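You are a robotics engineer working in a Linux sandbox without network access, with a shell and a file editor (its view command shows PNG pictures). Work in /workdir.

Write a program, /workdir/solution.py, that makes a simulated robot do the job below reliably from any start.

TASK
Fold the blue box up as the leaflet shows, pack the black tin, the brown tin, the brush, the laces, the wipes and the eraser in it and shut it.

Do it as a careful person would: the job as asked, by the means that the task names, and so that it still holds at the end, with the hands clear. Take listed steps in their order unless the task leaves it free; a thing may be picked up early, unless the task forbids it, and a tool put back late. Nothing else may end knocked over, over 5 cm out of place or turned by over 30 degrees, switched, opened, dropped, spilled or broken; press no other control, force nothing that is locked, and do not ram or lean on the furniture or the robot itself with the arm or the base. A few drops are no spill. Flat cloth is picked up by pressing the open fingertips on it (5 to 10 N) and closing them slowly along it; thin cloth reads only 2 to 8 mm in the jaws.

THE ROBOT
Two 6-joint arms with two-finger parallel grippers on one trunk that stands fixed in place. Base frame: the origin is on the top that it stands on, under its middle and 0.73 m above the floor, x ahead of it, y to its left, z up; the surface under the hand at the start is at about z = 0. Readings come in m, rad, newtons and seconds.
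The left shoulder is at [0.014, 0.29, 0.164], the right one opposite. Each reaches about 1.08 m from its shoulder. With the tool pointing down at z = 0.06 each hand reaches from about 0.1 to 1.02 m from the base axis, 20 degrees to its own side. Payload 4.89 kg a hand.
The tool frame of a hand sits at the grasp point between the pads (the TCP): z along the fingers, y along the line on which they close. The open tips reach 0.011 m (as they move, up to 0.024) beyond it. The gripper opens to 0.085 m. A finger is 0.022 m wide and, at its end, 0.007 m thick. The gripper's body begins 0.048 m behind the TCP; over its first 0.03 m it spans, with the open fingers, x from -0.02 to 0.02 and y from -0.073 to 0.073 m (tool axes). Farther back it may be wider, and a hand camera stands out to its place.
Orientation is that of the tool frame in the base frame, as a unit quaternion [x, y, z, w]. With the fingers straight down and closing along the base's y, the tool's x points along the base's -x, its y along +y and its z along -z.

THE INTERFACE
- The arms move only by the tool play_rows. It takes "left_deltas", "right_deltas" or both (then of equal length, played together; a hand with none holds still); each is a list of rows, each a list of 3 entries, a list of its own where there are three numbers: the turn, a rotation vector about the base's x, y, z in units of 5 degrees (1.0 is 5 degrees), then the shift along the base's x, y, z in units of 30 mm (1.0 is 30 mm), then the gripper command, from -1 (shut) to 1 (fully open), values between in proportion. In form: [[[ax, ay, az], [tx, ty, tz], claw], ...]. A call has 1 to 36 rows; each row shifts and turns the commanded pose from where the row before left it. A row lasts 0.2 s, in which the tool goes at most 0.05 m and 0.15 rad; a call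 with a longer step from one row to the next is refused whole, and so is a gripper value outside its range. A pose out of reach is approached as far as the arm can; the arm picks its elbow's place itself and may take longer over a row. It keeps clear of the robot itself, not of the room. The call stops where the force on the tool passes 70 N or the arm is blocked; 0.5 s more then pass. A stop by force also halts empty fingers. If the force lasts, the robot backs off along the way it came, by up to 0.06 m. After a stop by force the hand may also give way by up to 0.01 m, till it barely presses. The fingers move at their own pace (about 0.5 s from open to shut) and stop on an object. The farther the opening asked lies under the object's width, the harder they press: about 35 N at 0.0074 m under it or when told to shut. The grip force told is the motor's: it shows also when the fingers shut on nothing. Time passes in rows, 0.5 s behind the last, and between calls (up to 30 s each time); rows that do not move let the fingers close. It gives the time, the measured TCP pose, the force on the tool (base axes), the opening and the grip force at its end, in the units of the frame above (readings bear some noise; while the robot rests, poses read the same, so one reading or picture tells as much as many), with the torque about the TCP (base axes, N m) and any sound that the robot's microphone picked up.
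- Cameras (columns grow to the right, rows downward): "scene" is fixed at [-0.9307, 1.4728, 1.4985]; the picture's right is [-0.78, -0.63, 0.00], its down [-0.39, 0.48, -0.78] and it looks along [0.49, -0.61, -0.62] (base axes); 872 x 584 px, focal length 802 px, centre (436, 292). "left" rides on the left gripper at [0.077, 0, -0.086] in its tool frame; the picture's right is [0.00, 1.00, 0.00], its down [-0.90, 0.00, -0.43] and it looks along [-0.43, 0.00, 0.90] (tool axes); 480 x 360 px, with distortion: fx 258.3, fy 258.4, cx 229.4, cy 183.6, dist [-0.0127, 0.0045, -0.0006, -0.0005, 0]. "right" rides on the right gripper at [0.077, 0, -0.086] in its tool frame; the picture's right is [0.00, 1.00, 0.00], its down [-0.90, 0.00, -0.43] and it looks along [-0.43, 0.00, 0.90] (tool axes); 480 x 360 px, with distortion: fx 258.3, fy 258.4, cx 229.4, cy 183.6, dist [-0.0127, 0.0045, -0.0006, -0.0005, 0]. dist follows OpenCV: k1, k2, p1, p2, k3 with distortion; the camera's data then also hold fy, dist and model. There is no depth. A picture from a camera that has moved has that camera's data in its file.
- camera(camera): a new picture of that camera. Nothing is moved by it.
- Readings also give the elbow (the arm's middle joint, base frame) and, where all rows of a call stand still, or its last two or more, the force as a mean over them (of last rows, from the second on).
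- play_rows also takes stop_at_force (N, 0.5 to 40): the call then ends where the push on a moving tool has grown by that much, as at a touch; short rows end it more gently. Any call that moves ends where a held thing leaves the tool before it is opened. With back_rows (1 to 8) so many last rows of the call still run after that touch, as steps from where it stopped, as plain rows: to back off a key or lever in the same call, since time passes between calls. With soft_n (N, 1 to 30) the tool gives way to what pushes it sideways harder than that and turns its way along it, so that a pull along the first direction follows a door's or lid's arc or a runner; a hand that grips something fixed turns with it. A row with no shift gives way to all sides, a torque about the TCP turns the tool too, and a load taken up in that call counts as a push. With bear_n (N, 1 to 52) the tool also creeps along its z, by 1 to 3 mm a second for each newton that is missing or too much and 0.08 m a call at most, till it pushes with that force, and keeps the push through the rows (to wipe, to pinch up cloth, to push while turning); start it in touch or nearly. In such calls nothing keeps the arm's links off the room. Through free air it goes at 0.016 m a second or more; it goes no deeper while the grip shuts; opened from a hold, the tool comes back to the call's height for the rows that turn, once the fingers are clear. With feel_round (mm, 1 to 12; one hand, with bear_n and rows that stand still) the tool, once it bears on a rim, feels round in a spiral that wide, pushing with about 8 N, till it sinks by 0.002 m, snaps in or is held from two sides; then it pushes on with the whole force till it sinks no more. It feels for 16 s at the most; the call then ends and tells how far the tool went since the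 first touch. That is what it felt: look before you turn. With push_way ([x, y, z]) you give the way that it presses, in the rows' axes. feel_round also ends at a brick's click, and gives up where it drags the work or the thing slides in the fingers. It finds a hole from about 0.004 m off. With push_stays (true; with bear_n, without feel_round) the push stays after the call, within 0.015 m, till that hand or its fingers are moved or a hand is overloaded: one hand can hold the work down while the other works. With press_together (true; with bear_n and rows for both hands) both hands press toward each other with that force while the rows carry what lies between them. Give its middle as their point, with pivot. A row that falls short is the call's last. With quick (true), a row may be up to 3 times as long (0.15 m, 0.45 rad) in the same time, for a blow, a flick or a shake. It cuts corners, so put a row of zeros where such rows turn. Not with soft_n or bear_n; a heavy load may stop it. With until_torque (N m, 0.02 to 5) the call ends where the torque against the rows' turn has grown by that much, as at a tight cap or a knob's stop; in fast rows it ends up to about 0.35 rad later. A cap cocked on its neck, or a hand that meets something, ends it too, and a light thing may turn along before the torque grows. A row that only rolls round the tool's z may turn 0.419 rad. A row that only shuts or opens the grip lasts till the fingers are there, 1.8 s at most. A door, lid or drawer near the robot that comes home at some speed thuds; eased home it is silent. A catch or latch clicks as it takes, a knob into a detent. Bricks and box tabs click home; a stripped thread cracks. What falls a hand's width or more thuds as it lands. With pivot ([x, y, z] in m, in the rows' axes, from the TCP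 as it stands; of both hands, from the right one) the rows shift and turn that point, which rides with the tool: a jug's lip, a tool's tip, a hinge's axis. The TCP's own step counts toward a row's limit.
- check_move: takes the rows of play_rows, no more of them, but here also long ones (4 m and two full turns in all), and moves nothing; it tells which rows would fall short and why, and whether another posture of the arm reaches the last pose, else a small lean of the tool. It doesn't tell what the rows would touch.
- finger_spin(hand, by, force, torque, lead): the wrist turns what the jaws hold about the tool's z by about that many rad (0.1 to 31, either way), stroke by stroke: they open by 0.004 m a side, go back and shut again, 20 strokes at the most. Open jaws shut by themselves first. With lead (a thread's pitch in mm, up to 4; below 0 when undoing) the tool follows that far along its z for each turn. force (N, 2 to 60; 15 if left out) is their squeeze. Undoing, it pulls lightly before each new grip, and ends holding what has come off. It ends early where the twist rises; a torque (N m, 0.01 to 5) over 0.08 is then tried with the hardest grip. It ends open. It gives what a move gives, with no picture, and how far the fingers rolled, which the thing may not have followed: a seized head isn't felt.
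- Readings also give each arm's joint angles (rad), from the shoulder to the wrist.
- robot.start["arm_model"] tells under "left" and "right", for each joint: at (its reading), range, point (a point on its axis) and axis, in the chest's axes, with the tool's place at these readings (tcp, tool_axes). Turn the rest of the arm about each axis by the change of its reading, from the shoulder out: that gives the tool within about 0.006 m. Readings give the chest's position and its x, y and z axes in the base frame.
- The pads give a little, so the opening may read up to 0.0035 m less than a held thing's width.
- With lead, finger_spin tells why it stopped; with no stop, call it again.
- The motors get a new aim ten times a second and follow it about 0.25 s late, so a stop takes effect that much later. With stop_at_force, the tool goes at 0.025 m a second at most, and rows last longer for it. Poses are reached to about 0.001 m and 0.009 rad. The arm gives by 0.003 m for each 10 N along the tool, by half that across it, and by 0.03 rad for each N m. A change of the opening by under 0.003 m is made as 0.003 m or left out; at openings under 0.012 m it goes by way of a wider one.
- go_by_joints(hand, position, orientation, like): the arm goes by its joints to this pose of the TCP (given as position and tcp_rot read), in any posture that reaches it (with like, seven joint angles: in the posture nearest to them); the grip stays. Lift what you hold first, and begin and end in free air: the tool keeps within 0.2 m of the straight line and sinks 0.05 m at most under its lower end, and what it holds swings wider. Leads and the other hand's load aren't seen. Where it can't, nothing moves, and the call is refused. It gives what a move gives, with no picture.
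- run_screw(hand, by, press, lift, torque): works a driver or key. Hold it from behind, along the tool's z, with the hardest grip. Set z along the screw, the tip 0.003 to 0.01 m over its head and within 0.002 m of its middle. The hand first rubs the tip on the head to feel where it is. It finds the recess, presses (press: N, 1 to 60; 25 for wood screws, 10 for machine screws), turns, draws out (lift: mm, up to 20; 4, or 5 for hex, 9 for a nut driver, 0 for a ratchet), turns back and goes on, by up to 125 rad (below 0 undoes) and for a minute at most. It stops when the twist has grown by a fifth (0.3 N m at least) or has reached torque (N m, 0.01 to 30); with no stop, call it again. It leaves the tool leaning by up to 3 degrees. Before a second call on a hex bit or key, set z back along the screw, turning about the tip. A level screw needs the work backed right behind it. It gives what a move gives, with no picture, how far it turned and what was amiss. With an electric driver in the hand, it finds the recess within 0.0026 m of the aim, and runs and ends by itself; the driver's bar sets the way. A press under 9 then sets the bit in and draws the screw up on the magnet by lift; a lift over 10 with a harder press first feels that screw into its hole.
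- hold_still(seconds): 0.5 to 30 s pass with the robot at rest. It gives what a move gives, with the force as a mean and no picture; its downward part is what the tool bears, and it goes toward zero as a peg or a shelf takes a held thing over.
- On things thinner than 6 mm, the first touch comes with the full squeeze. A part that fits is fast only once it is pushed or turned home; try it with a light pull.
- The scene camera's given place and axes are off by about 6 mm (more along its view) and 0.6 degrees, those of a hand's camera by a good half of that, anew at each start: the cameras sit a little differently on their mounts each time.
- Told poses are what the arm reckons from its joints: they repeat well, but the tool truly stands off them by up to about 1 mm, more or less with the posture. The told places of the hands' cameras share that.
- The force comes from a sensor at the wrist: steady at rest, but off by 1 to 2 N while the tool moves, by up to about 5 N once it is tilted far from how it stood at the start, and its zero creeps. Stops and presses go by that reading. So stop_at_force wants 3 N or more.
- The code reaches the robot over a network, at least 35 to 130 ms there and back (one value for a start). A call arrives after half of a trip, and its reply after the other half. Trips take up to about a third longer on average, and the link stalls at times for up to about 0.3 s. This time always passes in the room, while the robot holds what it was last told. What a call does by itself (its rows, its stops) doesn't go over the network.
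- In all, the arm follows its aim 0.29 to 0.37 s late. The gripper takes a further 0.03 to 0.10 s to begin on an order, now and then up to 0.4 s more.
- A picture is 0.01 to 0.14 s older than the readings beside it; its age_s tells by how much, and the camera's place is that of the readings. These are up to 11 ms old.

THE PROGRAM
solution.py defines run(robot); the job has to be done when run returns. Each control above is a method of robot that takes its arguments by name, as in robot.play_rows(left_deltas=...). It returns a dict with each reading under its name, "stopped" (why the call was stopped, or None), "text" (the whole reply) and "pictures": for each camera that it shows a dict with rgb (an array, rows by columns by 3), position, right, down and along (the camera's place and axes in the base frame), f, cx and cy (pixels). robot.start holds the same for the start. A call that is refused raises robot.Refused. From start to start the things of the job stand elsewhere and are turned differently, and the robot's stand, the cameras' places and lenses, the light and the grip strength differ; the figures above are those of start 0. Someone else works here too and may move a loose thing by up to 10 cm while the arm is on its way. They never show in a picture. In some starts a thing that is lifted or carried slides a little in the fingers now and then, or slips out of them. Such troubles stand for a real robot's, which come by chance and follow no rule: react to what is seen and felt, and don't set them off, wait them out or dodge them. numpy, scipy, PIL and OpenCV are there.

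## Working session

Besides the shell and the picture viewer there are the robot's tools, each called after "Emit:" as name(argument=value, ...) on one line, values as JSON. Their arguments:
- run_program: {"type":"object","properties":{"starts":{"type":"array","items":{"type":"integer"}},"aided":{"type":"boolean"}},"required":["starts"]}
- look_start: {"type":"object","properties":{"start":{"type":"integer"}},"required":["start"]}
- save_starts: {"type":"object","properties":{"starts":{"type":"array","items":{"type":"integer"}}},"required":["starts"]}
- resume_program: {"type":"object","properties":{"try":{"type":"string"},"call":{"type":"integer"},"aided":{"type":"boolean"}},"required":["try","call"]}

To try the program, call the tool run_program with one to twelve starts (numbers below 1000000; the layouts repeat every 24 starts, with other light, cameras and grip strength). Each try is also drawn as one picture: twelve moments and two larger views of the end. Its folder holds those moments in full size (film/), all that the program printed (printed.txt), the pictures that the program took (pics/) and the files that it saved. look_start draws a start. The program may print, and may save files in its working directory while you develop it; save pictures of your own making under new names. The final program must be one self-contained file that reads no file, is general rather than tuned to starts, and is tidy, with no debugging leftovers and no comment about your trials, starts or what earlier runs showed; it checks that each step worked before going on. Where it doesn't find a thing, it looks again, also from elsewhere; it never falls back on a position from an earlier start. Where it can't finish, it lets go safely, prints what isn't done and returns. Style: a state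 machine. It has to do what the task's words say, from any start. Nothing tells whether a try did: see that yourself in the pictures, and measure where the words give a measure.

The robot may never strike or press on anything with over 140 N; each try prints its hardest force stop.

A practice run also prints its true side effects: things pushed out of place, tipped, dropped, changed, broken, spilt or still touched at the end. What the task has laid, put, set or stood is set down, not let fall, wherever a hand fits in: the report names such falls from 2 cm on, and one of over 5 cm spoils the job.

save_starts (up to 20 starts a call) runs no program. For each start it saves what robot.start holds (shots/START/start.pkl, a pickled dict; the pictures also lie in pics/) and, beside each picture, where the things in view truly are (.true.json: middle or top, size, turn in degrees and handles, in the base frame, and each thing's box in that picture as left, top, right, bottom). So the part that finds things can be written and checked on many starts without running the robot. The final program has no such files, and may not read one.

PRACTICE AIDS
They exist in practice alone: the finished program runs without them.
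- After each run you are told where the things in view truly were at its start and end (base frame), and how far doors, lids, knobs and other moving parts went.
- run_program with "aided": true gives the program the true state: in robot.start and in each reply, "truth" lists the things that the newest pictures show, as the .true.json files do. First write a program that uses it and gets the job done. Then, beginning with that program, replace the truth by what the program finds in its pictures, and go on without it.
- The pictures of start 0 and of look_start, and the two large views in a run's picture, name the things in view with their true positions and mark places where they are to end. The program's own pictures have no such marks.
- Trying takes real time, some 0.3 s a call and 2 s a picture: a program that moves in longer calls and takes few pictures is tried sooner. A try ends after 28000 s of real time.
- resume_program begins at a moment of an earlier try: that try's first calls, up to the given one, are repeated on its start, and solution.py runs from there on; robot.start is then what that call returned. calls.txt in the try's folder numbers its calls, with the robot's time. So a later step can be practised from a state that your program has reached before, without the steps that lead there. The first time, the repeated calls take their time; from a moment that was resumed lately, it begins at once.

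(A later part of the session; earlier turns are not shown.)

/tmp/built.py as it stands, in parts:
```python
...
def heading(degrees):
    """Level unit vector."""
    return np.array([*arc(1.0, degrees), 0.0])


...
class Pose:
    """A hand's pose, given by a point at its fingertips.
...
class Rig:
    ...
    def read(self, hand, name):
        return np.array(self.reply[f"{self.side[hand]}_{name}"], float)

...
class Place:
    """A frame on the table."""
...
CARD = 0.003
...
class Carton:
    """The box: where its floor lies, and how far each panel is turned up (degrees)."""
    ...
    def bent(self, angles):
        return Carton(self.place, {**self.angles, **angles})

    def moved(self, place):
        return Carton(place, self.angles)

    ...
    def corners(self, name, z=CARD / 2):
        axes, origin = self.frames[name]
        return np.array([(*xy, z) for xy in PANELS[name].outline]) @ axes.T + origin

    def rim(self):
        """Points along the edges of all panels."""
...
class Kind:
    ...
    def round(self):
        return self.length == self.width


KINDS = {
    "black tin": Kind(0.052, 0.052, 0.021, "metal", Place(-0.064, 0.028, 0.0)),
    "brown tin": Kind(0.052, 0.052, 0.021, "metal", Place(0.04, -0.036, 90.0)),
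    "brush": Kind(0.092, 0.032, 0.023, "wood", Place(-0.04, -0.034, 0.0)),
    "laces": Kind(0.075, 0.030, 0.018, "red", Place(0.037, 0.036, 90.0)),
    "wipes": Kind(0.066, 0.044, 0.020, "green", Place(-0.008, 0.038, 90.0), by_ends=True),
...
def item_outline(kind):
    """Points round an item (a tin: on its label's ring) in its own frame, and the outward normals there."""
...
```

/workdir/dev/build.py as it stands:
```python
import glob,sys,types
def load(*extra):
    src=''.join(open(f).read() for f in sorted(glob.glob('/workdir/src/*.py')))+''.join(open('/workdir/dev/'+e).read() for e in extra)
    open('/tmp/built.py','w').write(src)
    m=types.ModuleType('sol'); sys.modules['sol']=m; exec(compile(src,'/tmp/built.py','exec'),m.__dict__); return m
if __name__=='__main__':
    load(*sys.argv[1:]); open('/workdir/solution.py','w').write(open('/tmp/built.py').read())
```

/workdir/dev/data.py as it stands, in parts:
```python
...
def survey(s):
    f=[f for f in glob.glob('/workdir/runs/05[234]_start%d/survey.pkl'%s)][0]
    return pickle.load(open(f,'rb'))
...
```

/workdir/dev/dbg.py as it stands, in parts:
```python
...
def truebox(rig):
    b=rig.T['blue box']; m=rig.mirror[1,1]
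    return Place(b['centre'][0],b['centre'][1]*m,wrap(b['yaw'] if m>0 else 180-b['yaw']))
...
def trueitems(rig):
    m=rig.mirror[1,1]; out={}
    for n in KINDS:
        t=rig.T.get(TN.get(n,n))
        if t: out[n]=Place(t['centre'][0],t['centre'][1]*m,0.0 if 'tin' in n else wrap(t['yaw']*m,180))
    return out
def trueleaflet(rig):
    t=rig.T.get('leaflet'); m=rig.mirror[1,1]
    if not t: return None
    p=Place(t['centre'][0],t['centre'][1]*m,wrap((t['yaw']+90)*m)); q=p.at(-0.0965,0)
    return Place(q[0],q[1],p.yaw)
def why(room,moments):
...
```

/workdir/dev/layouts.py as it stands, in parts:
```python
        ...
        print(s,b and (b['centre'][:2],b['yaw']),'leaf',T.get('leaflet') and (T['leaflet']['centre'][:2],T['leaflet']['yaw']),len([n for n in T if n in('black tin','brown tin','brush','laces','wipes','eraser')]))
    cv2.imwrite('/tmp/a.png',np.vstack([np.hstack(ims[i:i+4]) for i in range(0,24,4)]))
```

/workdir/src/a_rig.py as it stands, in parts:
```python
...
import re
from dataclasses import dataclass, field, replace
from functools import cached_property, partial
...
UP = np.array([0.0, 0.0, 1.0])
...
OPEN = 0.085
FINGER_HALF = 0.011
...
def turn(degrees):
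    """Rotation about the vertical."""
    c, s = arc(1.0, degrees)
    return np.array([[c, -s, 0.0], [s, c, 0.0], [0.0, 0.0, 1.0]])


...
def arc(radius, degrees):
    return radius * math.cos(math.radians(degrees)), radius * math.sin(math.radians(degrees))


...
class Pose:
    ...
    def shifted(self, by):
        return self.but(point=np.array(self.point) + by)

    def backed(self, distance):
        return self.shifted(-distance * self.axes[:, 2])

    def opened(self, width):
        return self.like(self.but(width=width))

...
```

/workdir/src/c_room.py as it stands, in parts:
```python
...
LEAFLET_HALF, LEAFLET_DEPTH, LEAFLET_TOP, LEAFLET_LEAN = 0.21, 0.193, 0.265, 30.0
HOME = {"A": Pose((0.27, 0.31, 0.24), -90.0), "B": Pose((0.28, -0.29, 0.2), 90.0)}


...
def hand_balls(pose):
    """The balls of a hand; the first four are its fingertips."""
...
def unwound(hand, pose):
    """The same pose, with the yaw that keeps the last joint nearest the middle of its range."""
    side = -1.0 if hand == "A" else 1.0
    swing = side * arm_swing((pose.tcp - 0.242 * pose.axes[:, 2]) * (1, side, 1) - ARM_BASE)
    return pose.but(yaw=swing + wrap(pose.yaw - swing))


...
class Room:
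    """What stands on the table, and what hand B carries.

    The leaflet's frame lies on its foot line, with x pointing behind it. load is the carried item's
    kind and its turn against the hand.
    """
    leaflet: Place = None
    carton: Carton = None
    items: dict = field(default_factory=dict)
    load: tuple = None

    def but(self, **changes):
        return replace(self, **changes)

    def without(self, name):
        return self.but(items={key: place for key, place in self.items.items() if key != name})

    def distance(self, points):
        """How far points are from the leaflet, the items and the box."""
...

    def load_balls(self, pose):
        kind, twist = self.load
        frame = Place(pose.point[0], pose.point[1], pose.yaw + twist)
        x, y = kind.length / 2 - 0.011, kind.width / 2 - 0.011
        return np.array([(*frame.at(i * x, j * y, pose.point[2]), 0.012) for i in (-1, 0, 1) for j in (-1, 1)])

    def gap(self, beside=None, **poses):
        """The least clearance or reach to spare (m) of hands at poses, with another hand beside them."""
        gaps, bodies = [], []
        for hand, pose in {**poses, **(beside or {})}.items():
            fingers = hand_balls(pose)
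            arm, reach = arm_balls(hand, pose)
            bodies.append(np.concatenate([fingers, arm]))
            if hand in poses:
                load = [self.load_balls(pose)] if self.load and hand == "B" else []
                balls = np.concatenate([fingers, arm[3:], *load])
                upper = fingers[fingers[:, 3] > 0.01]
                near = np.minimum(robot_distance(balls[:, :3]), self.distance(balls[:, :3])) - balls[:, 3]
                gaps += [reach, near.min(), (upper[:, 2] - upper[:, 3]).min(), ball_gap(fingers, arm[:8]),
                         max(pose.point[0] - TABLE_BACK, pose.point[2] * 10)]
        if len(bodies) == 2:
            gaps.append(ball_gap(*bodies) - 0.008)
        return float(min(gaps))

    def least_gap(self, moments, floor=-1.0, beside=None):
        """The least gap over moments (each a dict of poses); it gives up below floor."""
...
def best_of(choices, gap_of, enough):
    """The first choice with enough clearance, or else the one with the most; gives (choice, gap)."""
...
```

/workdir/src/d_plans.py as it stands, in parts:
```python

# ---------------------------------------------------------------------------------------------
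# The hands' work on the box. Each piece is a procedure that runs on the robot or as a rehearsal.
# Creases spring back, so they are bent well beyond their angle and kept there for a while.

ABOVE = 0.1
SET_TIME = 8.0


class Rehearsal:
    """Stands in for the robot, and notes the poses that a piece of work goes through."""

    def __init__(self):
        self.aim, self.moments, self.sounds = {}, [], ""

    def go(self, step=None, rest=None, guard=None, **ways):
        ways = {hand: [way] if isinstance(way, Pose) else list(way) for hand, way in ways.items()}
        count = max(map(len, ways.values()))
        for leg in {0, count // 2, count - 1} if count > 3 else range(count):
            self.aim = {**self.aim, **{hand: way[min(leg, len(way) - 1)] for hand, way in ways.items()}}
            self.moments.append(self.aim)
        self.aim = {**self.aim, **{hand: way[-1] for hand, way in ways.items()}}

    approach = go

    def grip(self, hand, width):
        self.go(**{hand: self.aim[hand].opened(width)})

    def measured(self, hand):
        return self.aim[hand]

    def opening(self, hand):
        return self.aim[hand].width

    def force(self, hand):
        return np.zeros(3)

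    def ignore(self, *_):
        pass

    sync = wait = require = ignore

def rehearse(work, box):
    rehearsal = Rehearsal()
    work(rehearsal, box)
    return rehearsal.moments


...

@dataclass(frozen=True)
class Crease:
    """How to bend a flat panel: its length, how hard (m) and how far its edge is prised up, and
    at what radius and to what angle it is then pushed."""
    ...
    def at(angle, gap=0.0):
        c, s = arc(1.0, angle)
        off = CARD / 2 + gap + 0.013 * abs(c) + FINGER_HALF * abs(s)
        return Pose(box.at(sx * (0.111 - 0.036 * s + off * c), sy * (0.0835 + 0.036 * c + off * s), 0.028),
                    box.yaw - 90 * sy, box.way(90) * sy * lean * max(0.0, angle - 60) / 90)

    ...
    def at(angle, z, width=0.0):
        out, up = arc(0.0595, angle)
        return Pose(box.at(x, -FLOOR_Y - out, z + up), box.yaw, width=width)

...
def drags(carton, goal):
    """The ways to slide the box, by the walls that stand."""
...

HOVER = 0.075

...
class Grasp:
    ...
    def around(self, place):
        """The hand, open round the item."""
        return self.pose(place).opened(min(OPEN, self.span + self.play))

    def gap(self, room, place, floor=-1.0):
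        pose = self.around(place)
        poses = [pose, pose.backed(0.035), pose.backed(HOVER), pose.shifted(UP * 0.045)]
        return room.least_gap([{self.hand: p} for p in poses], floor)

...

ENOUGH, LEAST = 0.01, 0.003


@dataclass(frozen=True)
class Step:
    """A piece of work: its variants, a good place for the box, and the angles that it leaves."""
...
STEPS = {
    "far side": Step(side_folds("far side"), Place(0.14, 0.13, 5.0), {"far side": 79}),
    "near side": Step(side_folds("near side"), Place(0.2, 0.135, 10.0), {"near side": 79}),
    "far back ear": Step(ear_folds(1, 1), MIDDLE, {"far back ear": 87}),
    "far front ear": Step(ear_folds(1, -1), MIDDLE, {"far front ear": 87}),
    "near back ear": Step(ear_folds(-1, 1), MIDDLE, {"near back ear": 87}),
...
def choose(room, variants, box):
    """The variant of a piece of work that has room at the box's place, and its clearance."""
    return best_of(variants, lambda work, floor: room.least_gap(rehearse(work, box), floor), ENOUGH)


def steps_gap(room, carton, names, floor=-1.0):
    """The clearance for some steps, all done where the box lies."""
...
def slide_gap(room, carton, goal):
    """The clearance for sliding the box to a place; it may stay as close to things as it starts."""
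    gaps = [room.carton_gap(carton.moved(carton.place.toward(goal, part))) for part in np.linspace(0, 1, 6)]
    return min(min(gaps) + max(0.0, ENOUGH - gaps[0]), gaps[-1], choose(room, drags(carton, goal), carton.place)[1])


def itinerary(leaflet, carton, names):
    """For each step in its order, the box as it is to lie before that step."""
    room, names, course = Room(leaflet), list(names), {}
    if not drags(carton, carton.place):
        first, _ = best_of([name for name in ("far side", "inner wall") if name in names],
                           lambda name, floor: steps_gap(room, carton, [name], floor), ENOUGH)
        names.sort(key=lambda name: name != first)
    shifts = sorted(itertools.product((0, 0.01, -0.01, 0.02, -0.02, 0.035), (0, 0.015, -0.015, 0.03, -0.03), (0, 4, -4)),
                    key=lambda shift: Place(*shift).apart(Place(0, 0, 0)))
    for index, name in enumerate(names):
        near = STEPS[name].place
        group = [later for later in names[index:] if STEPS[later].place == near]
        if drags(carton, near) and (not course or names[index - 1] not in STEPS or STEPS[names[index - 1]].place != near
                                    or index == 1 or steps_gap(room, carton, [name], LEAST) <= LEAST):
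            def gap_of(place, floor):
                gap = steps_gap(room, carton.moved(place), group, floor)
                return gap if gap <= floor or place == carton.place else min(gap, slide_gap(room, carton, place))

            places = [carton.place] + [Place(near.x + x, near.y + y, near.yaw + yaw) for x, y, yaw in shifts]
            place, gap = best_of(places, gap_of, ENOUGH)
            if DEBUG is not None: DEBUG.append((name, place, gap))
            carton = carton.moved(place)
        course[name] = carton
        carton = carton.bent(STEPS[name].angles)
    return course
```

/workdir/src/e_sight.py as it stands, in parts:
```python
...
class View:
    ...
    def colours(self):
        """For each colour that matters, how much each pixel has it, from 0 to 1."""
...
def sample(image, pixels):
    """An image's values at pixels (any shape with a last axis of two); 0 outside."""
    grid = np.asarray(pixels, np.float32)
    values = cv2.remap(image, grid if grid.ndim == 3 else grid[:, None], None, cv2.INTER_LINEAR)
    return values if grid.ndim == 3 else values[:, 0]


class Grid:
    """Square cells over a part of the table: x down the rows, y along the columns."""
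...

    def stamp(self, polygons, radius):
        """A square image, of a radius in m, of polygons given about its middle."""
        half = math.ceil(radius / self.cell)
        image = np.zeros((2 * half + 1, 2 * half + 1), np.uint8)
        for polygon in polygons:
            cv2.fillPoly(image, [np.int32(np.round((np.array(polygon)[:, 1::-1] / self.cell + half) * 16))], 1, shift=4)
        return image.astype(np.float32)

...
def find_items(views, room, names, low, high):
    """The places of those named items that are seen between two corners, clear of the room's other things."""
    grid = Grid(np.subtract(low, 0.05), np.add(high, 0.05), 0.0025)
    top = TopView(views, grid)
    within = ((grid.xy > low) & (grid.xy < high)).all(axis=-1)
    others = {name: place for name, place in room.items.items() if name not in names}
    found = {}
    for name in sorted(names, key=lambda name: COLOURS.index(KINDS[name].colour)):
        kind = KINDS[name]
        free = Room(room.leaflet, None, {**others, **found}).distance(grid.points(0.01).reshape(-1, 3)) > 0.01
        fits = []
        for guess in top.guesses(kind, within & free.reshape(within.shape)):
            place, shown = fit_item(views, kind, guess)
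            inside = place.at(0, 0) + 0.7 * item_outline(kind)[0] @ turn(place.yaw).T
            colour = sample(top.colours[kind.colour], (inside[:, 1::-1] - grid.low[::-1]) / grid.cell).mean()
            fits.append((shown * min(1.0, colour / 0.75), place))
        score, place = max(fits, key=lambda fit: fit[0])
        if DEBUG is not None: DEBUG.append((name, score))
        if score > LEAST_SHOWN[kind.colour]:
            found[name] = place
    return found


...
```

```bash
cd /workdir && python - <<'EOF'
import re
p='src/c_room.py'; s=open(p).read()
s=s.replace('''    """What stands on the table, and what hand B carries.

    The leaflet's frame lies on its foot line, with x pointing behind it. load is the carried item's
    kind and its turn against the hand.
    """
    leaflet: Place = None
    carton: Carton = None
    items: dict = field(default_factory=dict)
    load: tuple = None
''','''    """What stands on the table, and the grasp in which an item is carried.

    The leaflet's frame lies on its foot line, with x pointing behind it.
    """
    leaflet: Place = None
    carton: Carton = None
    items: dict = field(default_factory=dict)
    load: "Grasp" = None
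''')
s=s.replace('''    def without(self, name):
        return self.but(items={key: place for key, place in self.items.items() if key != name})
''','''    def without(self, *names):
        return self.but(items={name: place for name, place in self.items.items() if name not in names})

    def having(self, items):
        return self.but(items={**self.items, **items})
''')
s=s.replace('''    def load_balls(self, pose):
        kind, twist = self.load
        frame = Place(pose.point[0], pose.point[1], pose.yaw + twist)
        x, y = kind.length / 2 - 0.011, kind.width / 2 - 0.011
        return np.array([(*frame.at(i * x, j * y, pose.point[2]), 0.012) for i in (-1, 0, 1) for j in (-1, 1)])

''','')
s=s.replace('''load = [self.load_balls(pose)] if self.load and hand == "B" else []''','''load = [self.load.balls(pose)] if self.load and self.load.hand == hand else []''')
s=s.replace('''HOME = {"A": Pose((0.27, 0.31, 0.24), -90.0), "B": Pose((0.28, -0.29, 0.2), 90.0)}
''','''RESTS = {"A": [Pose((0.27, 0.31, 0.24), -90.0), Pose((0.33, 0.42, 0.32), -45.0), Pose((0.3, 0.56, 0.34), 0.0)],
         "B": [Pose((0.28, -0.29, 0.2), 90.0), Pose((0.33, -0.42, 0.32), 45.0), Pose((0.3, -0.56, 0.34), 0.0)]}
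''')
open(p,'w').write(s)

p='src/d_plans.py'; s=open(p).read()
i=s.index('def itinerary(')
s=s[:i]+'''def workplace(room, carton, names):
    """A place for some steps that the box can be slid to."""
    def gap_of(place, floor):
        gap = steps_gap(room, carton.moved(place), names, floor)
        return gap if gap <= floor or place == carton.place else min(gap, slide_gap(room, carton, place))

    near = STEPS[names[0]].place
    shifts = itertools.product((0, 0.01, -0.01, 0.02, -0.02, 0.035), (0, 0.015, -0.015, 0.03, -0.03), (0, 4, -4))
    places = sorted((Place(near.x + x, near.y + y, near.yaw + yaw) for x, y, yaw in shifts), key=near.apart)
    return best_of([carton.place] + places, gap_of, ENOUGH)[0]


def itinerary(leaflet, carton, names):
    """For each step in its order, the box as it is to lie before that step.

    A flat blank gives no hold, so the first panel is turned up where the blank lies.
    """
    room, names, course, settled = Room(leaflet), list(names), {}, None
    if not drags(carton, carton.place):
        first, _ = best_of([name for name in ("far side", "inner wall") if name in names],
                           lambda name, floor: steps_gap(room, carton, [name], floor), ENOUGH)
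        names.sort(key=lambda name: name != first)
    for index, name in enumerate(names):
        if STEPS[name].place != settled and drags(carton, carton.place):
            settled = STEPS[name].place
            carton = carton.moved(workplace(room, carton, [n for n in names[index:] if STEPS[n].place == settled]))
        course[name] = carton
        carton = carton.bent(STEPS[name].angles)
    return course


class Sweep:
    """The part of the table that the box and the hands will pass over."""

    def __init__(self, leaflet, carton, course):
        self.grid, room = Grid((-0.2, -0.7), (0.7, 0.7), 0.005), Room(leaflet)
        free = np.ones(self.grid.xy.shape[:2], np.uint8)
        for name, before in course.items():
            if before.place != carton.place:
                self.mark(free, room, drags(carton, before.place), carton, carton.moved(before.place))
            self.mark(free, room, STEPS[name].variants, before)
            carton = before.bent(STEPS[name].angles)
        self.map = cv2.distanceTransform(free, cv2.DIST_L2, 5) * self.grid.cell

    def mark(self, free, room, variants, *cartons):
        box = cartons[0].place
        moments = rehearse(choose(room, variants, box)[0], box)
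        balls = np.concatenate([hand_balls(pose) for poses in moments for pose in poses.values()])
        low = balls[balls[:, 2] - balls[:, 3] < 0.035]
        points = [low[:, :3] + low[:, 3:] * heading(angle) for angle in range(0, 360, 45)]
        cells = self.grid.cells(np.concatenate(points + [carton.rim() for carton in cartons]))
        cv2.fillConvexPoly(free, cv2.convexHull(np.int32(np.round(cells))), 0)

    def distance(self, points):
        return sample(self.map, self.grid.cells(points))
'''
s=s.replace('''    def gap(self, room, place, floor=-1.0):
        pose = self.around(place)''','''    def balls(self, pose):
        """The balls of the item, in the hand at a pose."""
        frame = Place(pose.point[0], pose.point[1], pose.yaw - self.twist)
        x, y = self.kind.length / 2 - 0.011, self.kind.width / 2 - 0.011
        return np.array([(*frame.at(i * x, j * y, pose.point[2]), 0.012) for i in (-1, 0, 1) for j in (-1, 1)])

    def gap(self, room, place, floor=-1.0):
        pose = self.around(place)''')
open(p,'w').write(s)

p='src/e_sight.py'; s=open(p).read()
s=s.replace('''    def stamp(self, polygons, radius):''','''    def cells(self, points):
        """The columns and rows of points."""
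        return (points[..., 1::-1] - self.low[::-1]) / self.cell

    def stamp(self, polygons, radius):''')
s=s.replace("sample(top.colours[kind.colour], (inside[:, 1::-1] - grid.low[::-1]) / grid.cell).mean()","sample(top.colours[kind.colour], grid.cells(inside)).mean()")
open(p,'w').write(s)
EOF
cat > /tmp/t5.py <<'EOF'
import sys,time,pickle; sys.path.insert(0,'/workdir/dev')
import build,data,numpy as np,cv2
S=build.load('dbg.py'); ims=[]; keep={}
for s in range(24):
    r=data.R(data.survey(s)[1]); l=S.trueleaflet(r); c=S.Carton(S.truebox(r)); t=time.time()
    if s==0: print(list(r.T))
    co=S.itinerary(l,c,S.STEPS); sw=S.Sweep(l,c,co)
    keep[s]={n:(k.place.x,k.place.y,k.place.yaw,k.angles) for n,k in co.items()}
    print(s,time.time()-t,flush=True)
pickle.dump(keep,open('/workdir/dev/courses.pkl','wb'))
EOF
python /tmp/t5.py
```

```text
['blue box', 'black tin', 'brown tin', 'brush', 'laces', 'wipes', 'eraser', 'leaflet', 'finished boot', 'blue box right front ear', 'blue box inside', 'blue box right side', 'blue box right back ear', 'blue box front wall', 'blue box wall top', 'blue box inner wall', 'blue box left front ear', 'blue box left side', 'blue box back wall', 'blue box right lid wing', 'blue box lid']
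0 8.145143032073975
1 2.3780405521392822
2 9.100499153137207
3 7.641409397125244
4 4.196789979934692
5 2.312690258026123
6 5.566491365432739
7 8.337079524993896
8 8.946746110916138
9 7.376668691635132
10 8.084397077560425
11 2.519646406173706
12 3.141340494155884
13 4.8644256591796875
14 6.7466840744018555
15 7.361129283905029
16 4.959654331207275
17 2.4219250679016113
18 2.3036677837371826
19 6.530068874359131
20 8.243388891220093
21 2.4476518630981445
22 9.276729822158813
23 8.206079959869385
```

```bash
cd /workdir && python - <<'EOF'
p='src/d_plans.py'; s=open(p).read()
i=s.index('HOVER = 0.075'); j=s.index('# ---------------------------------------------------------------------------------------------\n# The order of the work')
s=s[:i]+'''# ---------------------------------------------------------------------------------------------
# Carrying the items.

HOVER = 0.075


@dataclass(frozen=True)
class Grasp:
    """A way to hold an item: turned against it, leaning about the closing axis and canted across it."""
    kind: Kind
    hand: str
    twist: float
    lean: float = 0.0
    cant: float = 0.0
    play: float = 0.024

    @property
    def span(self):
        return self.kind.width if self.kind.round or self.twist % 180 == 0 else self.kind.length

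    def pose(self, place, rise=0.0):
        """The hand, shut on the item."""
        ahead, aside = arc(1.0, self.lean)
        z = max(self.kind.height - 0.004 - 0.008 * ahead, 0.003 + FINGER_HALF * abs(aside)) + rise
        way = place.way(self.twist)
        lean = way * self.lean + place.way(self.twist + 90) * self.cant
        return unwound(self.hand, Pose(place.at(0, 0, z) - 0.008 * aside * way, place.yaw + self.twist, lean, self.span))

    def around(self, place):
        """The hand, open round the item."""
        return self.pose(place).opened(min(OPEN, self.span + self.play))

    def balls(self, pose):
        """The balls of the item, in the hand at a pose."""
        frame = Place(pose.point[0], pose.point[1], pose.yaw - self.twist)
        x, y = self.kind.length / 2 - 0.011, self.kind.width / 2 - 0.011
        return np.array([(*frame.at(i * x, j * y, pose.point[2]), 0.012) for i in (-1, 0, 1) for j in (-1, 1)])

    def taking_gap(self, room, place, floor=-1.0):
        pose = self.around(place)
        poses = [pose, pose.backed(0.035), pose.backed(HOVER), pose.shifted(UP * 0.045)]
        return room.least_gap([{self.hand: p} for p in poses], floor)

    def setting_gap(self, room, place, rise, floor=-1.0):
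        pose = self.pose(place, rise).opened(self.span + 0.006)
        poses = [pose, pose.shifted(UP * 0.03), pose.shifted(UP * HOVER)]
        return room.least_gap([{self.hand: p} for p in poses], floor)

    def slots(self, box):
        """The item's places in the box that it can be set into from this grasp."""
        kind = self.kind
        if self.cant or not kind.round and (self.twist % 180 != 0) != kind.by_ends:
            return []
        return [box.frame(kind.slot.x, kind.slot.y, kind.slot.yaw + flip - self.twist * kind.round) for flip in (0, 180)]


def grasps(kind):
    """All ways to hold an item, the plainest first."""
    twists = range(0, 360, 30) if kind.round else (0, 180, 90, 270) if kind.length < 0.07 else (0, 180)
    leans = [0] + [sign * lean for lean in (12, 24, 34, 42, 50, 56) for sign in (1, -1)]
    return ([Grasp(kind, "B", twist, lean, 0, play) for lean in leans for play in (0.024, 0.014) for twist in twists]
            + [Grasp(kind, "A", twist, lean, cant, 0.016) for cant in (0, 10, -10) for lean in leans[:5] for twist in twists])


def try_slot(rig, box, grasp, flip):
    pose = grasp.pose(grasp.slots(box)[flip], CARD)
    rig.go(B=[pose, pose.shifted(UP * HOVER)])


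def packings(kind):
    return [partial(try_slot, grasp=Grasp(kind, "B", 90 * kind.by_ends), flip=flip) for flip in (0, 1)]


def packing(room, name):
    """The grasp and the slot for packing an item from where it lies; None where there is no room for that."""
    others = room.without(name)

    def gap_of(choice, floor):
        grasp, slot = choice
        floor = max(floor, LEAST)
        gap = grasp.setting_gap(others, slot, CARD, floor) + 0.003
        return gap if gap <= floor else min(gap, grasp.taking_gap(others, room.items[name], floor))

    choices = [(grasp, slot) for grasp in grasps(KINDS[name]) for slot in grasp.slots(room.carton.place)]
    choice, gap = best_of(choices, gap_of, 0.007)
    return choice if gap > LEAST else None


def when_packing(room, course, name):
    """The room as it will be when an item's turn comes."""
    box = course[name].place
    before = itertools.takewhile(lambda earlier: earlier != name, KINDS)
    return room.but(carton=course[name]).having({n: box.frame(*astuple(KINDS[n].slot)) for n in before})


def parking(room, name, sweep, course, far):
    """The grasp and the spot, up to x = far, for setting an item aside; None where there is none."""
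    kind, others, then = KINDS[name], room.without(name), when_packing(room, course, name).without(name)
    gaps = {grasp: grasp.taking_gap(others, room.items[name], LEAST) for grasp in grasps(kind)}
    takes = [grasp for grasp, gap in gaps.items() if gap > LEAST and gap > min(0.007, max(gaps.values()) - 0.002)]
    packs = [grasp for grasp in grasps(kind) if grasp.hand == "B" and grasp.play > 0.02 and (grasp.twist % 180 == 0 or not kind.round)
             and any(grasp.setting_gap(then, slot, CARD, 0.004) > 0.004 for slot in grasp.slots(then.carton.place))]
    outline = item_outline(kind)[0][::3]
    spots = itertools.product(np.arange(far, 0.02, -0.015), np.arange(-0.54, 0.3, 0.015), (0, 90, 45, -45))
    for spot in (Place(*spot) for spot in spots if takes):
        rim = spot.at(0, 0, 0.01) + outline @ turn(spot.yaw).T
        if rim[:, 0].max() > far or sweep.distance(rim).min() < 0.02 or others.distance(rim).min() < 0.032:
            continue
        if any(grasp.taking_gap(then, spot, ENOUGH) > ENOUGH for grasp in packs):
            for grasp in takes[:8]:
                for goal in (spot, replace(spot, yaw=spot.yaw + 180)):
                    if grasp.setting_gap(others, goal, 0.0, ENOUGH) > ENOUGH:
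                        return grasp, goal
    return None


def in_the_way(room, sweep, course):
    """The loose items that lie where the work will pass, or that cannot be packed from where they lie."""
    def swept(name):
        place = room.items[name]
        return sweep.distance(place.at(0, 0) + item_outline(KINDS[name])[0] @ turn(place.yaw).T).min() < 0.012

    return [name for name in KINDS if name in course and (swept(name) or not packing(when_packing(room, course, name), name))]


'''+s[j:]
s=s.replace('''ENOUGH, LEAST = 0.01, 0.003


@dataclass(frozen=True)
class Step''','''
@dataclass(frozen=True)
class Step''').replace("ABOVE = 0.1\n","ENOUGH, LEAST = 0.01, 0.003\nABOVE = 0.1\n")
open(p,'w').write(s)
p='src/a_rig.py'; s=open(p).read()
s=s.replace("from dataclasses import dataclass, field, replace","from dataclasses import astuple, dataclass, field, replace")
open(p,'w').write(s)
EOF
cat > /tmp/t6.py <<'EOF'
import sys,time,pickle; sys.path.insert(0,'/workdir/dev')
import build,data,numpy as np,cv2
S=build.load('dbg.py'); ims=[]; keep=pickle.load(open('/workdir/dev/courses.pkl','rb'))
for s in eval(sys.argv[1]):
    r=data.R(data.survey(s)[1]); l=S.trueleaflet(r); c=S.Carton(S.truebox(r)); t=time.time()
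    co={n:S.Carton(S.Place(*v[:3]),v[3]) for n,v in keep[s].items()}; sw=S.Sweep(l,c,co)
    room=S.Room(l,c,S.trueitems(r)); first=room
    far=max([c.rim()[:,0].max()]+[p.x+.015 for p in room.items.values()]+[.45*(l.x>.2)])
    log=[]
    while True:
        names=S.in_the_way(room,sw,co)
        for n in names:
            p=S.parking(room,n,sw,co,far)
            if p: break
        else: break
        room=room.having({n:p[1]}); log.append('%s:%s%d/%d/%d'%(n,p[0].hand,p[0].twist,p[0].lean,p[0].cant))
        if len(log)>9: break
    pk=[S.packing(S.when_packing(room,co,n),n) for n in S.KINDS]
    print(s,'far %.2f'%far,*log,'| STUCK %s'%names if names else '','| pack',[p and p[0].lean for p in pk],'%.0fs'%(time.time()-t),flush=True)
    k=2; im=cv2.resize(np.uint8(np.clip(sw.map*4000,0,120)+90),None,fx=k,fy=k); im=cv2.cvtColor(im,cv2.COLOR_GRAY2BGR)
    px=lambda P:np.int32(sw.grid.cells(P)*k)
    for n in S.PANELS: cv2.polylines(im,[px(c.corners(n))],1,(255,0,0))
    for rm,col in((first,(0,0,255)),(room,(0,120,0))):
        for n,p in rm.items.items(): cv2.polylines(im,[px(p.at(0,0)+S.item_outline(S.KINDS[n])[0]@S.turn(p.yaw).T)],1,col)
    cv2.line(im,*[tuple(px(l.at(0,y)).tolist()) for y in(-.21,.21)],(255,255,255)); cv2.circle(im,tuple(px(S.ARM_BASE).tolist()),15*k,(0,0,0))
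    im=im[30*k:140*k,20*k:170*k]; cv2.putText(im,str(s),(4,16),0,.6,(0,0,0),2); ims.append(im)
while len(ims)%4: ims.append(ims[0]*0)
cv2.imwrite('/tmp/a.png',np.vstack([np.hstack(ims[i:i+4]) for i in range(0,len(ims),4)]))
EOF
python /tmp/t6.py "range(24)"
```

```text
0 far 0.45 black tin:B30/0/0 brown tin:B30/12/0 | STUCK ['laces', 'eraser'] | pack [42, 0, 0, None, 24, None] 5s
1 far 0.42 black tin:B0/0/0 wipes:B0/0/0  | pack [42, 12, 0, 0, 0, 56] 4s
2 far 0.45 laces:B180/0/0 black tin:B0/0/0 wipes:B0/0/0 | STUCK ['brown tin', 'brush', 'eraser'] | pack [42, None, 0, 0, 0, None] 11s
3 far 0.45 black tin:B0/0/0 wipes:B0/0/0 laces:B180/12/0 | STUCK ['brown tin', 'brush', 'eraser'] | pack [42, None, None, 0, 0, None] 10s
4 far 0.45 black tin:B0/0/0 brown tin:B0/0/0 wipes:B0/0/0 | STUCK ['brush', 'eraser'] | pack [42, 0, None, 12, 0, None] 6s
5 far 0.45 black tin:B0/0/0 brown tin:B0/0/0 | STUCK ['brush'] | pack [42, 0, 0, 24, 0, 0] 4s
6 far 0.45 laces:B0/0/0 wipes:B0/0/0 | STUCK ['brush', 'eraser'] | pack [42, 12, None, 0, 0, None] 7s
7 far 0.45 brown tin:B0/0/0 black tin:B60/0/0 wipes:B0/0/0 laces:B0/0/0  | pack [42, 0, 0, 0, 0, 0] 7s
8 far 0.45 black tin:B0/0/0 brown tin:B30/0/0 laces:B0/0/0 wipes:B0/0/0 | STUCK ['brush'] | pack [42, 0, 0, 0, 0, 56] 5s
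9 far 0.45 laces:B0/0/0 wipes:B0/0/0 | STUCK ['brush', 'eraser'] | pack [0, 0, None, 0, 0, None] 6s
10 far 0.45 black tin:B150/-12/0 laces:B0/0/0 wipes:B0/0/0 brown tin:B0/0/0 | STUCK ['brush'] | pack [42, 0, 0, 0, 0, 0] 8s
11 far 0.45 brown tin:B0/0/0 laces:B0/0/0 | STUCK ['brush', 'eraser'] | pack [42, 42, 0, 0, 24, None] 5s
12 far 0.45 brown tin:B0/0/0 laces:A180/24/10 wipes:B0/0/0 | STUCK ['brush', 'eraser'] | pack [42, 0, None, 0, 0, None] 6s
13 far 0.45 laces:B180/24/0 wipes:B0/0/0 black tin:B0/0/0 | STUCK ['brown tin', 'brush'] | pack [42, None, None, 0, 0, 0] 10s
14 far 0.45 black tin:B0/0/0 brown tin:B0/0/0 wipes:B90/12/0 | STUCK ['brush'] | pack [42, 0, 0, 0, 0, 56] 5s
15 far 0.45 black tin:B0/0/0 laces:B0/0/0 wipes:B0/0/0 | STUCK ['eraser'] | pack [42, 12, 0, 0, 0, None] 4s
16 far 0.45 laces:B0/12/0 wipes:B0/0/0 brown tin:B0/0/0 | STUCK ['eraser'] | pack [0, 0, 0, 0, 0, 56] 8s
17 far 0.45 wipes:B0/0/0 | STUCK ['brush'] | pack [42, -24, None, -24, 0, 56] 5s
18 far 0.45 brown tin:B0/0/0 wipes:B0/12/0  | pack [42, 0, 0, 24, 0, 56] 3s
19 far 0.45 black tin:B0/0/0 brown tin:B0/0/0 | STUCK ['brush', 'eraser'] | pack [42, 0, 0, 0, 34, None] 6s
20 far 0.45 black tin:B90/0/0 brown tin:B0/0/0 wipes:B0/0/0 laces:B0/0/0 | STUCK ['brush', 'eraser'] | pack [42, 0, None, 0, 0, 56] 6s
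21 far 0.32 black tin:B0/0/0 | STUCK ['brush'] | pack [42, 0, None, 24, 0, 0] 3s
22 far 0.45 brown tin:B30/0/0 wipes:B0/0/0 laces:B0/12/0  | pack [42, 0, 0, 0, 0, 56] 5s
23 far 0.47 black tin:B0/0/0 laces:B0/0/0 | STUCK ['brown tin', 'brush', 'eraser'] | pack [42, None, None, 0, 0, None] 8s
```

View /tmp/a.png

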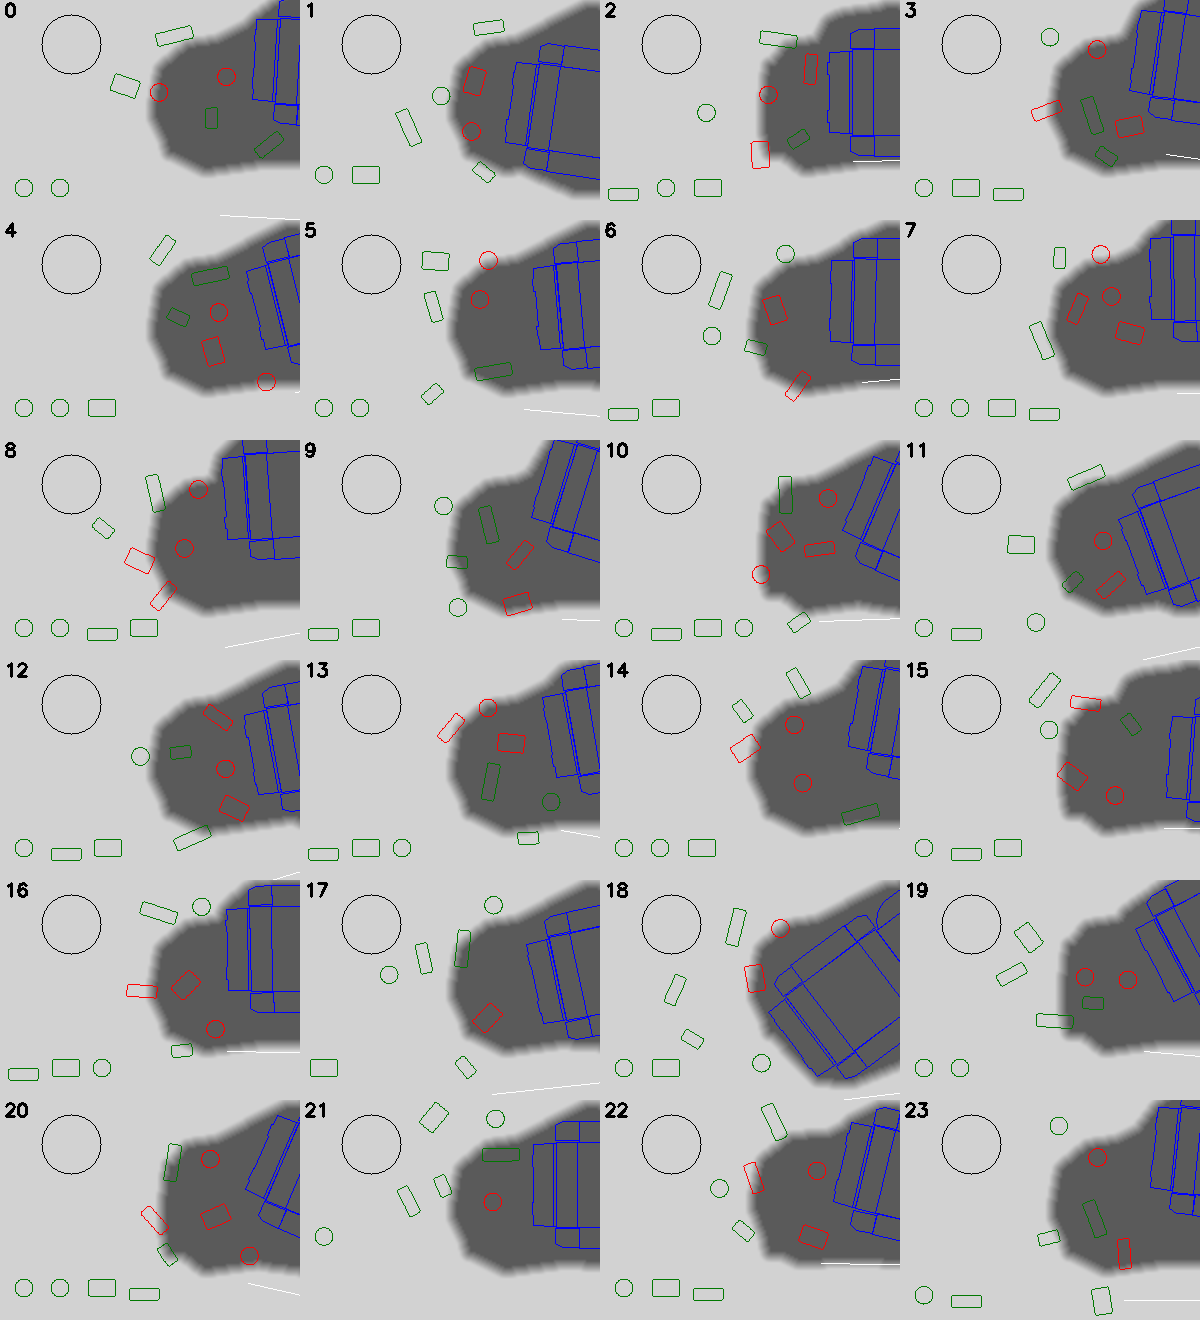

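```bash
cd /workdir && cat > /tmp/t7.py <<'EOF'
import sys,time,pickle; sys.path.insert(0,'/workdir/dev')
import build,data,numpy as np,cv2
S=build.load('dbg.py'); keep=pickle.load(open('/workdir/dev/courses.pkl','rb'))
for s in (0,15,21):
    r=data.R(data.survey(s)[1]); l=S.trueleaflet(r); c=S.Carton(S.truebox(r))
    co={n:S.Carton(S.Place(*v[:3]),v[3]) for n,v in keep[s].items()}
    print(s,co['brush'].place,r.T['blue box inside'] if s==0 else '')
    for n,k in S.KINDS.items():
        room=S.when_packing(S.Room(l),co,n); o=[]
        for lean in (0,12,-12,24,-24):
            g=S.Grasp(k,'B',90*k.by_ends,lean)
            o.append([round(g.setting_gap(room,sl,S.CARD)*1e3) for sl in g.slots(room.carton.place)])
        g=S.Grasp(k,'B',90*k.by_ends)
        print('  ',n,o,[S.why(room,[{'B':g.pose(sl,S.CARD).opened(g.span+.006)}])[:3] for sl in g.slots(room.carton.place)])
EOF
python /tmp/t7.py; cat dev/pack.py
```

```text
0 Place(x=0.22, y=-0.09, yaw=0.0) {'name': 'blue box inside', 'top': [0.109, 0.235, 0.003], 'size': [0.186, 0.136], 'yaw': -3.0}
   black tin [[4, 4], [3, 3], [-6, 3], [2, 1], [-6, 2]] [(0.0039, 'B', 'room15'), (0.0039, 'B', 'room8')]
   brown tin [[11, 11], [11, 11], [11, 11], [9, 8], [8, 9]] [(0.011, 'B', 'room8'), (0.011, 'B', 'room15')]
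   brush [[1, 1], [0, 0], [0, 0], [-2, -2], [-2, -2]] [(0.0009, 'B', 'room8'), (0.0009, 'B', 'room15')]
   laces [[22, 22], [22, 22], [22, 22], [14, 21], [10, 14]] [(0.0218, 'B', 'room8'), (0.0218, 'B', 'room15')]
   wipes [[7, 7], [7, 7], [7, 7], [6, 7], [7, 0]] [(0.007, 'B', 'room11'), (0.007, 'B', 'room4')]
   eraser [[2, 2], [1, 1], [1, 1], [0, -3], [-3, 0]] [(0.0015, 'B', 'room8'), (0.0015, 'B', 'room15')]
15 Place(x=0.22, y=-0.09, yaw=0.0) 
   black tin [[4, 4], [3, 3], [-6, 3], [2, 1], [-6, 2]] [(0.0039, 'B', 'room15'), (0.0039, 'B', 'room8')]
   brown tin [[11, 11], [11, 11], [11, 11], [9, 8], [8, 9]] [(0.011, 'B', 'room8'), (0.011, 'B', 'room15')]
   brush [[1, 1], [0, 0], [0, 0], [-2, -2], [-2, -2]] [(0.0009, 'B', 'room8'), (0.0009, 'B', 'room15')]
   laces [[22, 22], [22, 22], [22, 22], [14, 21], [10, 14]] [(0.0218, 'B', 'room8'), (0.0218, 'B', 'room15')]
   wipes [[7, 7], [7, 7], [7, 7], [6, 7], [7, 0]] [(0.007, 'B', 'room11'), (0.007, 'B', 'room4')]
   eraser [[2, 2], [1, 1], [1, 1], [0, -3], [-3, 0]] [(0.0015, 'B', 'room8'), (0.0015, 'B', 'room15')]
21 Place(x=0.22, y=-0.09, yaw=0.0) 
   black tin [[4, 4], [3, 3], [-6, 3], [2, 1], [-6, 2]] [(0.0039, 'B', 'room15'), (0.0039, 'B', 'room8')]
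   brown tin [[11, 11], [11, 11], [11, 11], [9, 8], [8, 9]] [(0.011, 'B', 'room8'), (0.011, 'B', 'room15')]
   brush [[1, 1], [0, 0], [0, 0], [-2, -2], [-2, -2]] [(0.0009, 'B', 'room8'), (0.0009, 'B', 'room15')]
   laces [[22, 22], [22, 22], [22, 22], [14, 21], [10, 14]] [(0.0218, 'B', 'room8'), (0.0218, 'B', 'room15')]
   wipes [[7, 7], [7, 7], [7, 7], [6, 7], [7, 0]] [(0.007, 'B', 'room11'), (0.007, 'B', 'room4')]
   eraser [[2, 2], [1, 1], [1, 1], [0, -3], [-3, 0]] [(0.0015, 'B', 'room8'), (0.0015, 'B', 'room15')]
import numpy as np, itertools, random, sys, math
from scipy.optimize import minimize
IT={'t1':(52,52,1),'t2':(52,52,1),'brush':(92,32,0),'laces':(75,30,0),'wipes':(66,44,0),'eraser':(52,30,0)}
N=list(IT)
def dist(a,b):
    dx=abs(a[0]-b[0])-a[2]-b[2]; dy=abs(a[1]-b[1])-a[3]-b[3]
    return (math.hypot(max(dx,0),max(dy,0))+min(max(dx,dy),0))-a[4]-b[4]
def slacks(v,rot,grip,order):
    body={};out=[]
    for i,n in enumerate(N):
        L,W,r=IT[n]; x,y=v[2*i:2*i+2]
        body[n]=(x,y,0,0,26) if r else ((x,y,W/2,L/2,0) if rot[i] else (x,y,L/2,W/2,0))
    for k,n in enumerate(order):
        i=N.index(n); L,W,r=IT[n]; b=body[n]; x,y=b[:2]
        hx,hy=b[2]+b[4],b[3]+b[4]
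        out+=[98-(x+hx),x-hx+98,81-(y+hy),y-hy+70]
        gx=rot[i]!=(grip[i] and n in('wipes','eraser'))
        f=(x,y,hx+15,11,0) if gx else (x,y,11,hy+15,0)
        g=(x,y,hx+20,14,0) if gx else (x,y,14,hy+20,0)
        out+=[105-x-g[2],x-g[2]+105,y-g[3]+78,dist(g,(77,84,32,2,0)),dist(g,(-77,84,32,2,0))]
        for m in order[:k]: out+=[dist(b,body[m]),dist(f,body[m])]
    return np.array(out)
def solve(v,rot,grip,order):
    r=minimize(lambda v:-v[-1],np.r_[v,-10],jac=lambda v:np.r_[np.zeros(12),-1],constraints={'type':'ineq','fun':lambda v:slacks(v.tolist(),rot,grip,order)-v[-1]},method='SLSQP',options={'maxiter':25,'ftol':0.02})
    return slacks(r.x,rot,grip,order).min(),rot,grip,order,r.x[:12]
best=[]
import time; t0=time.time(); random.seed(int(sys.argv[1])); np.random.seed(int(sys.argv[1]))
while time.time()-t0<240:
    cur=solve((np.random.rand(6,2)*2-1).__mul__([65,45]).ravel(),[random.random()<.5 for _ in N],[random.random()<.3 for _ in N],random.sample(N,6))
    for it in range(150):
        _,rot,grip,order,v=cur; rot=list(rot);grip=list(grip);order=list(order);v=v.copy(); u=random.random(); i,j=random.sample(range(6),2)
        if u<.3: rot[i]=not rot[i]
        elif u<.4: grip[random.choice((4,5))]^=True
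        elif u<.65: order.insert(j,order.pop(i))
        else: v[[2*i,2*i+1,2*j,2*j+1]]=v[[2*j,2*j+1,2*i,2*i+1]]; rot[i]^=random.random()<.5; rot[j]^=random.random()<.5
        new=solve(v,rot,grip,order)
        if new[0]>cur[0]-0.1: cur=new
    best.append(cur)
best.sort(key=lambda b:-b[0]); print(len(best))
for b in best[:5]: print(round(b[0],1),[(n,*b[4][2*N.index(n):2*N.index(n)+2].round().astype(int).tolist(),('X' if b[1][N.index(n)] else 'Y')+('long' if b[2][N.index(n)] and n in('wipes','eraser') else '')) for n in b[3]])
```

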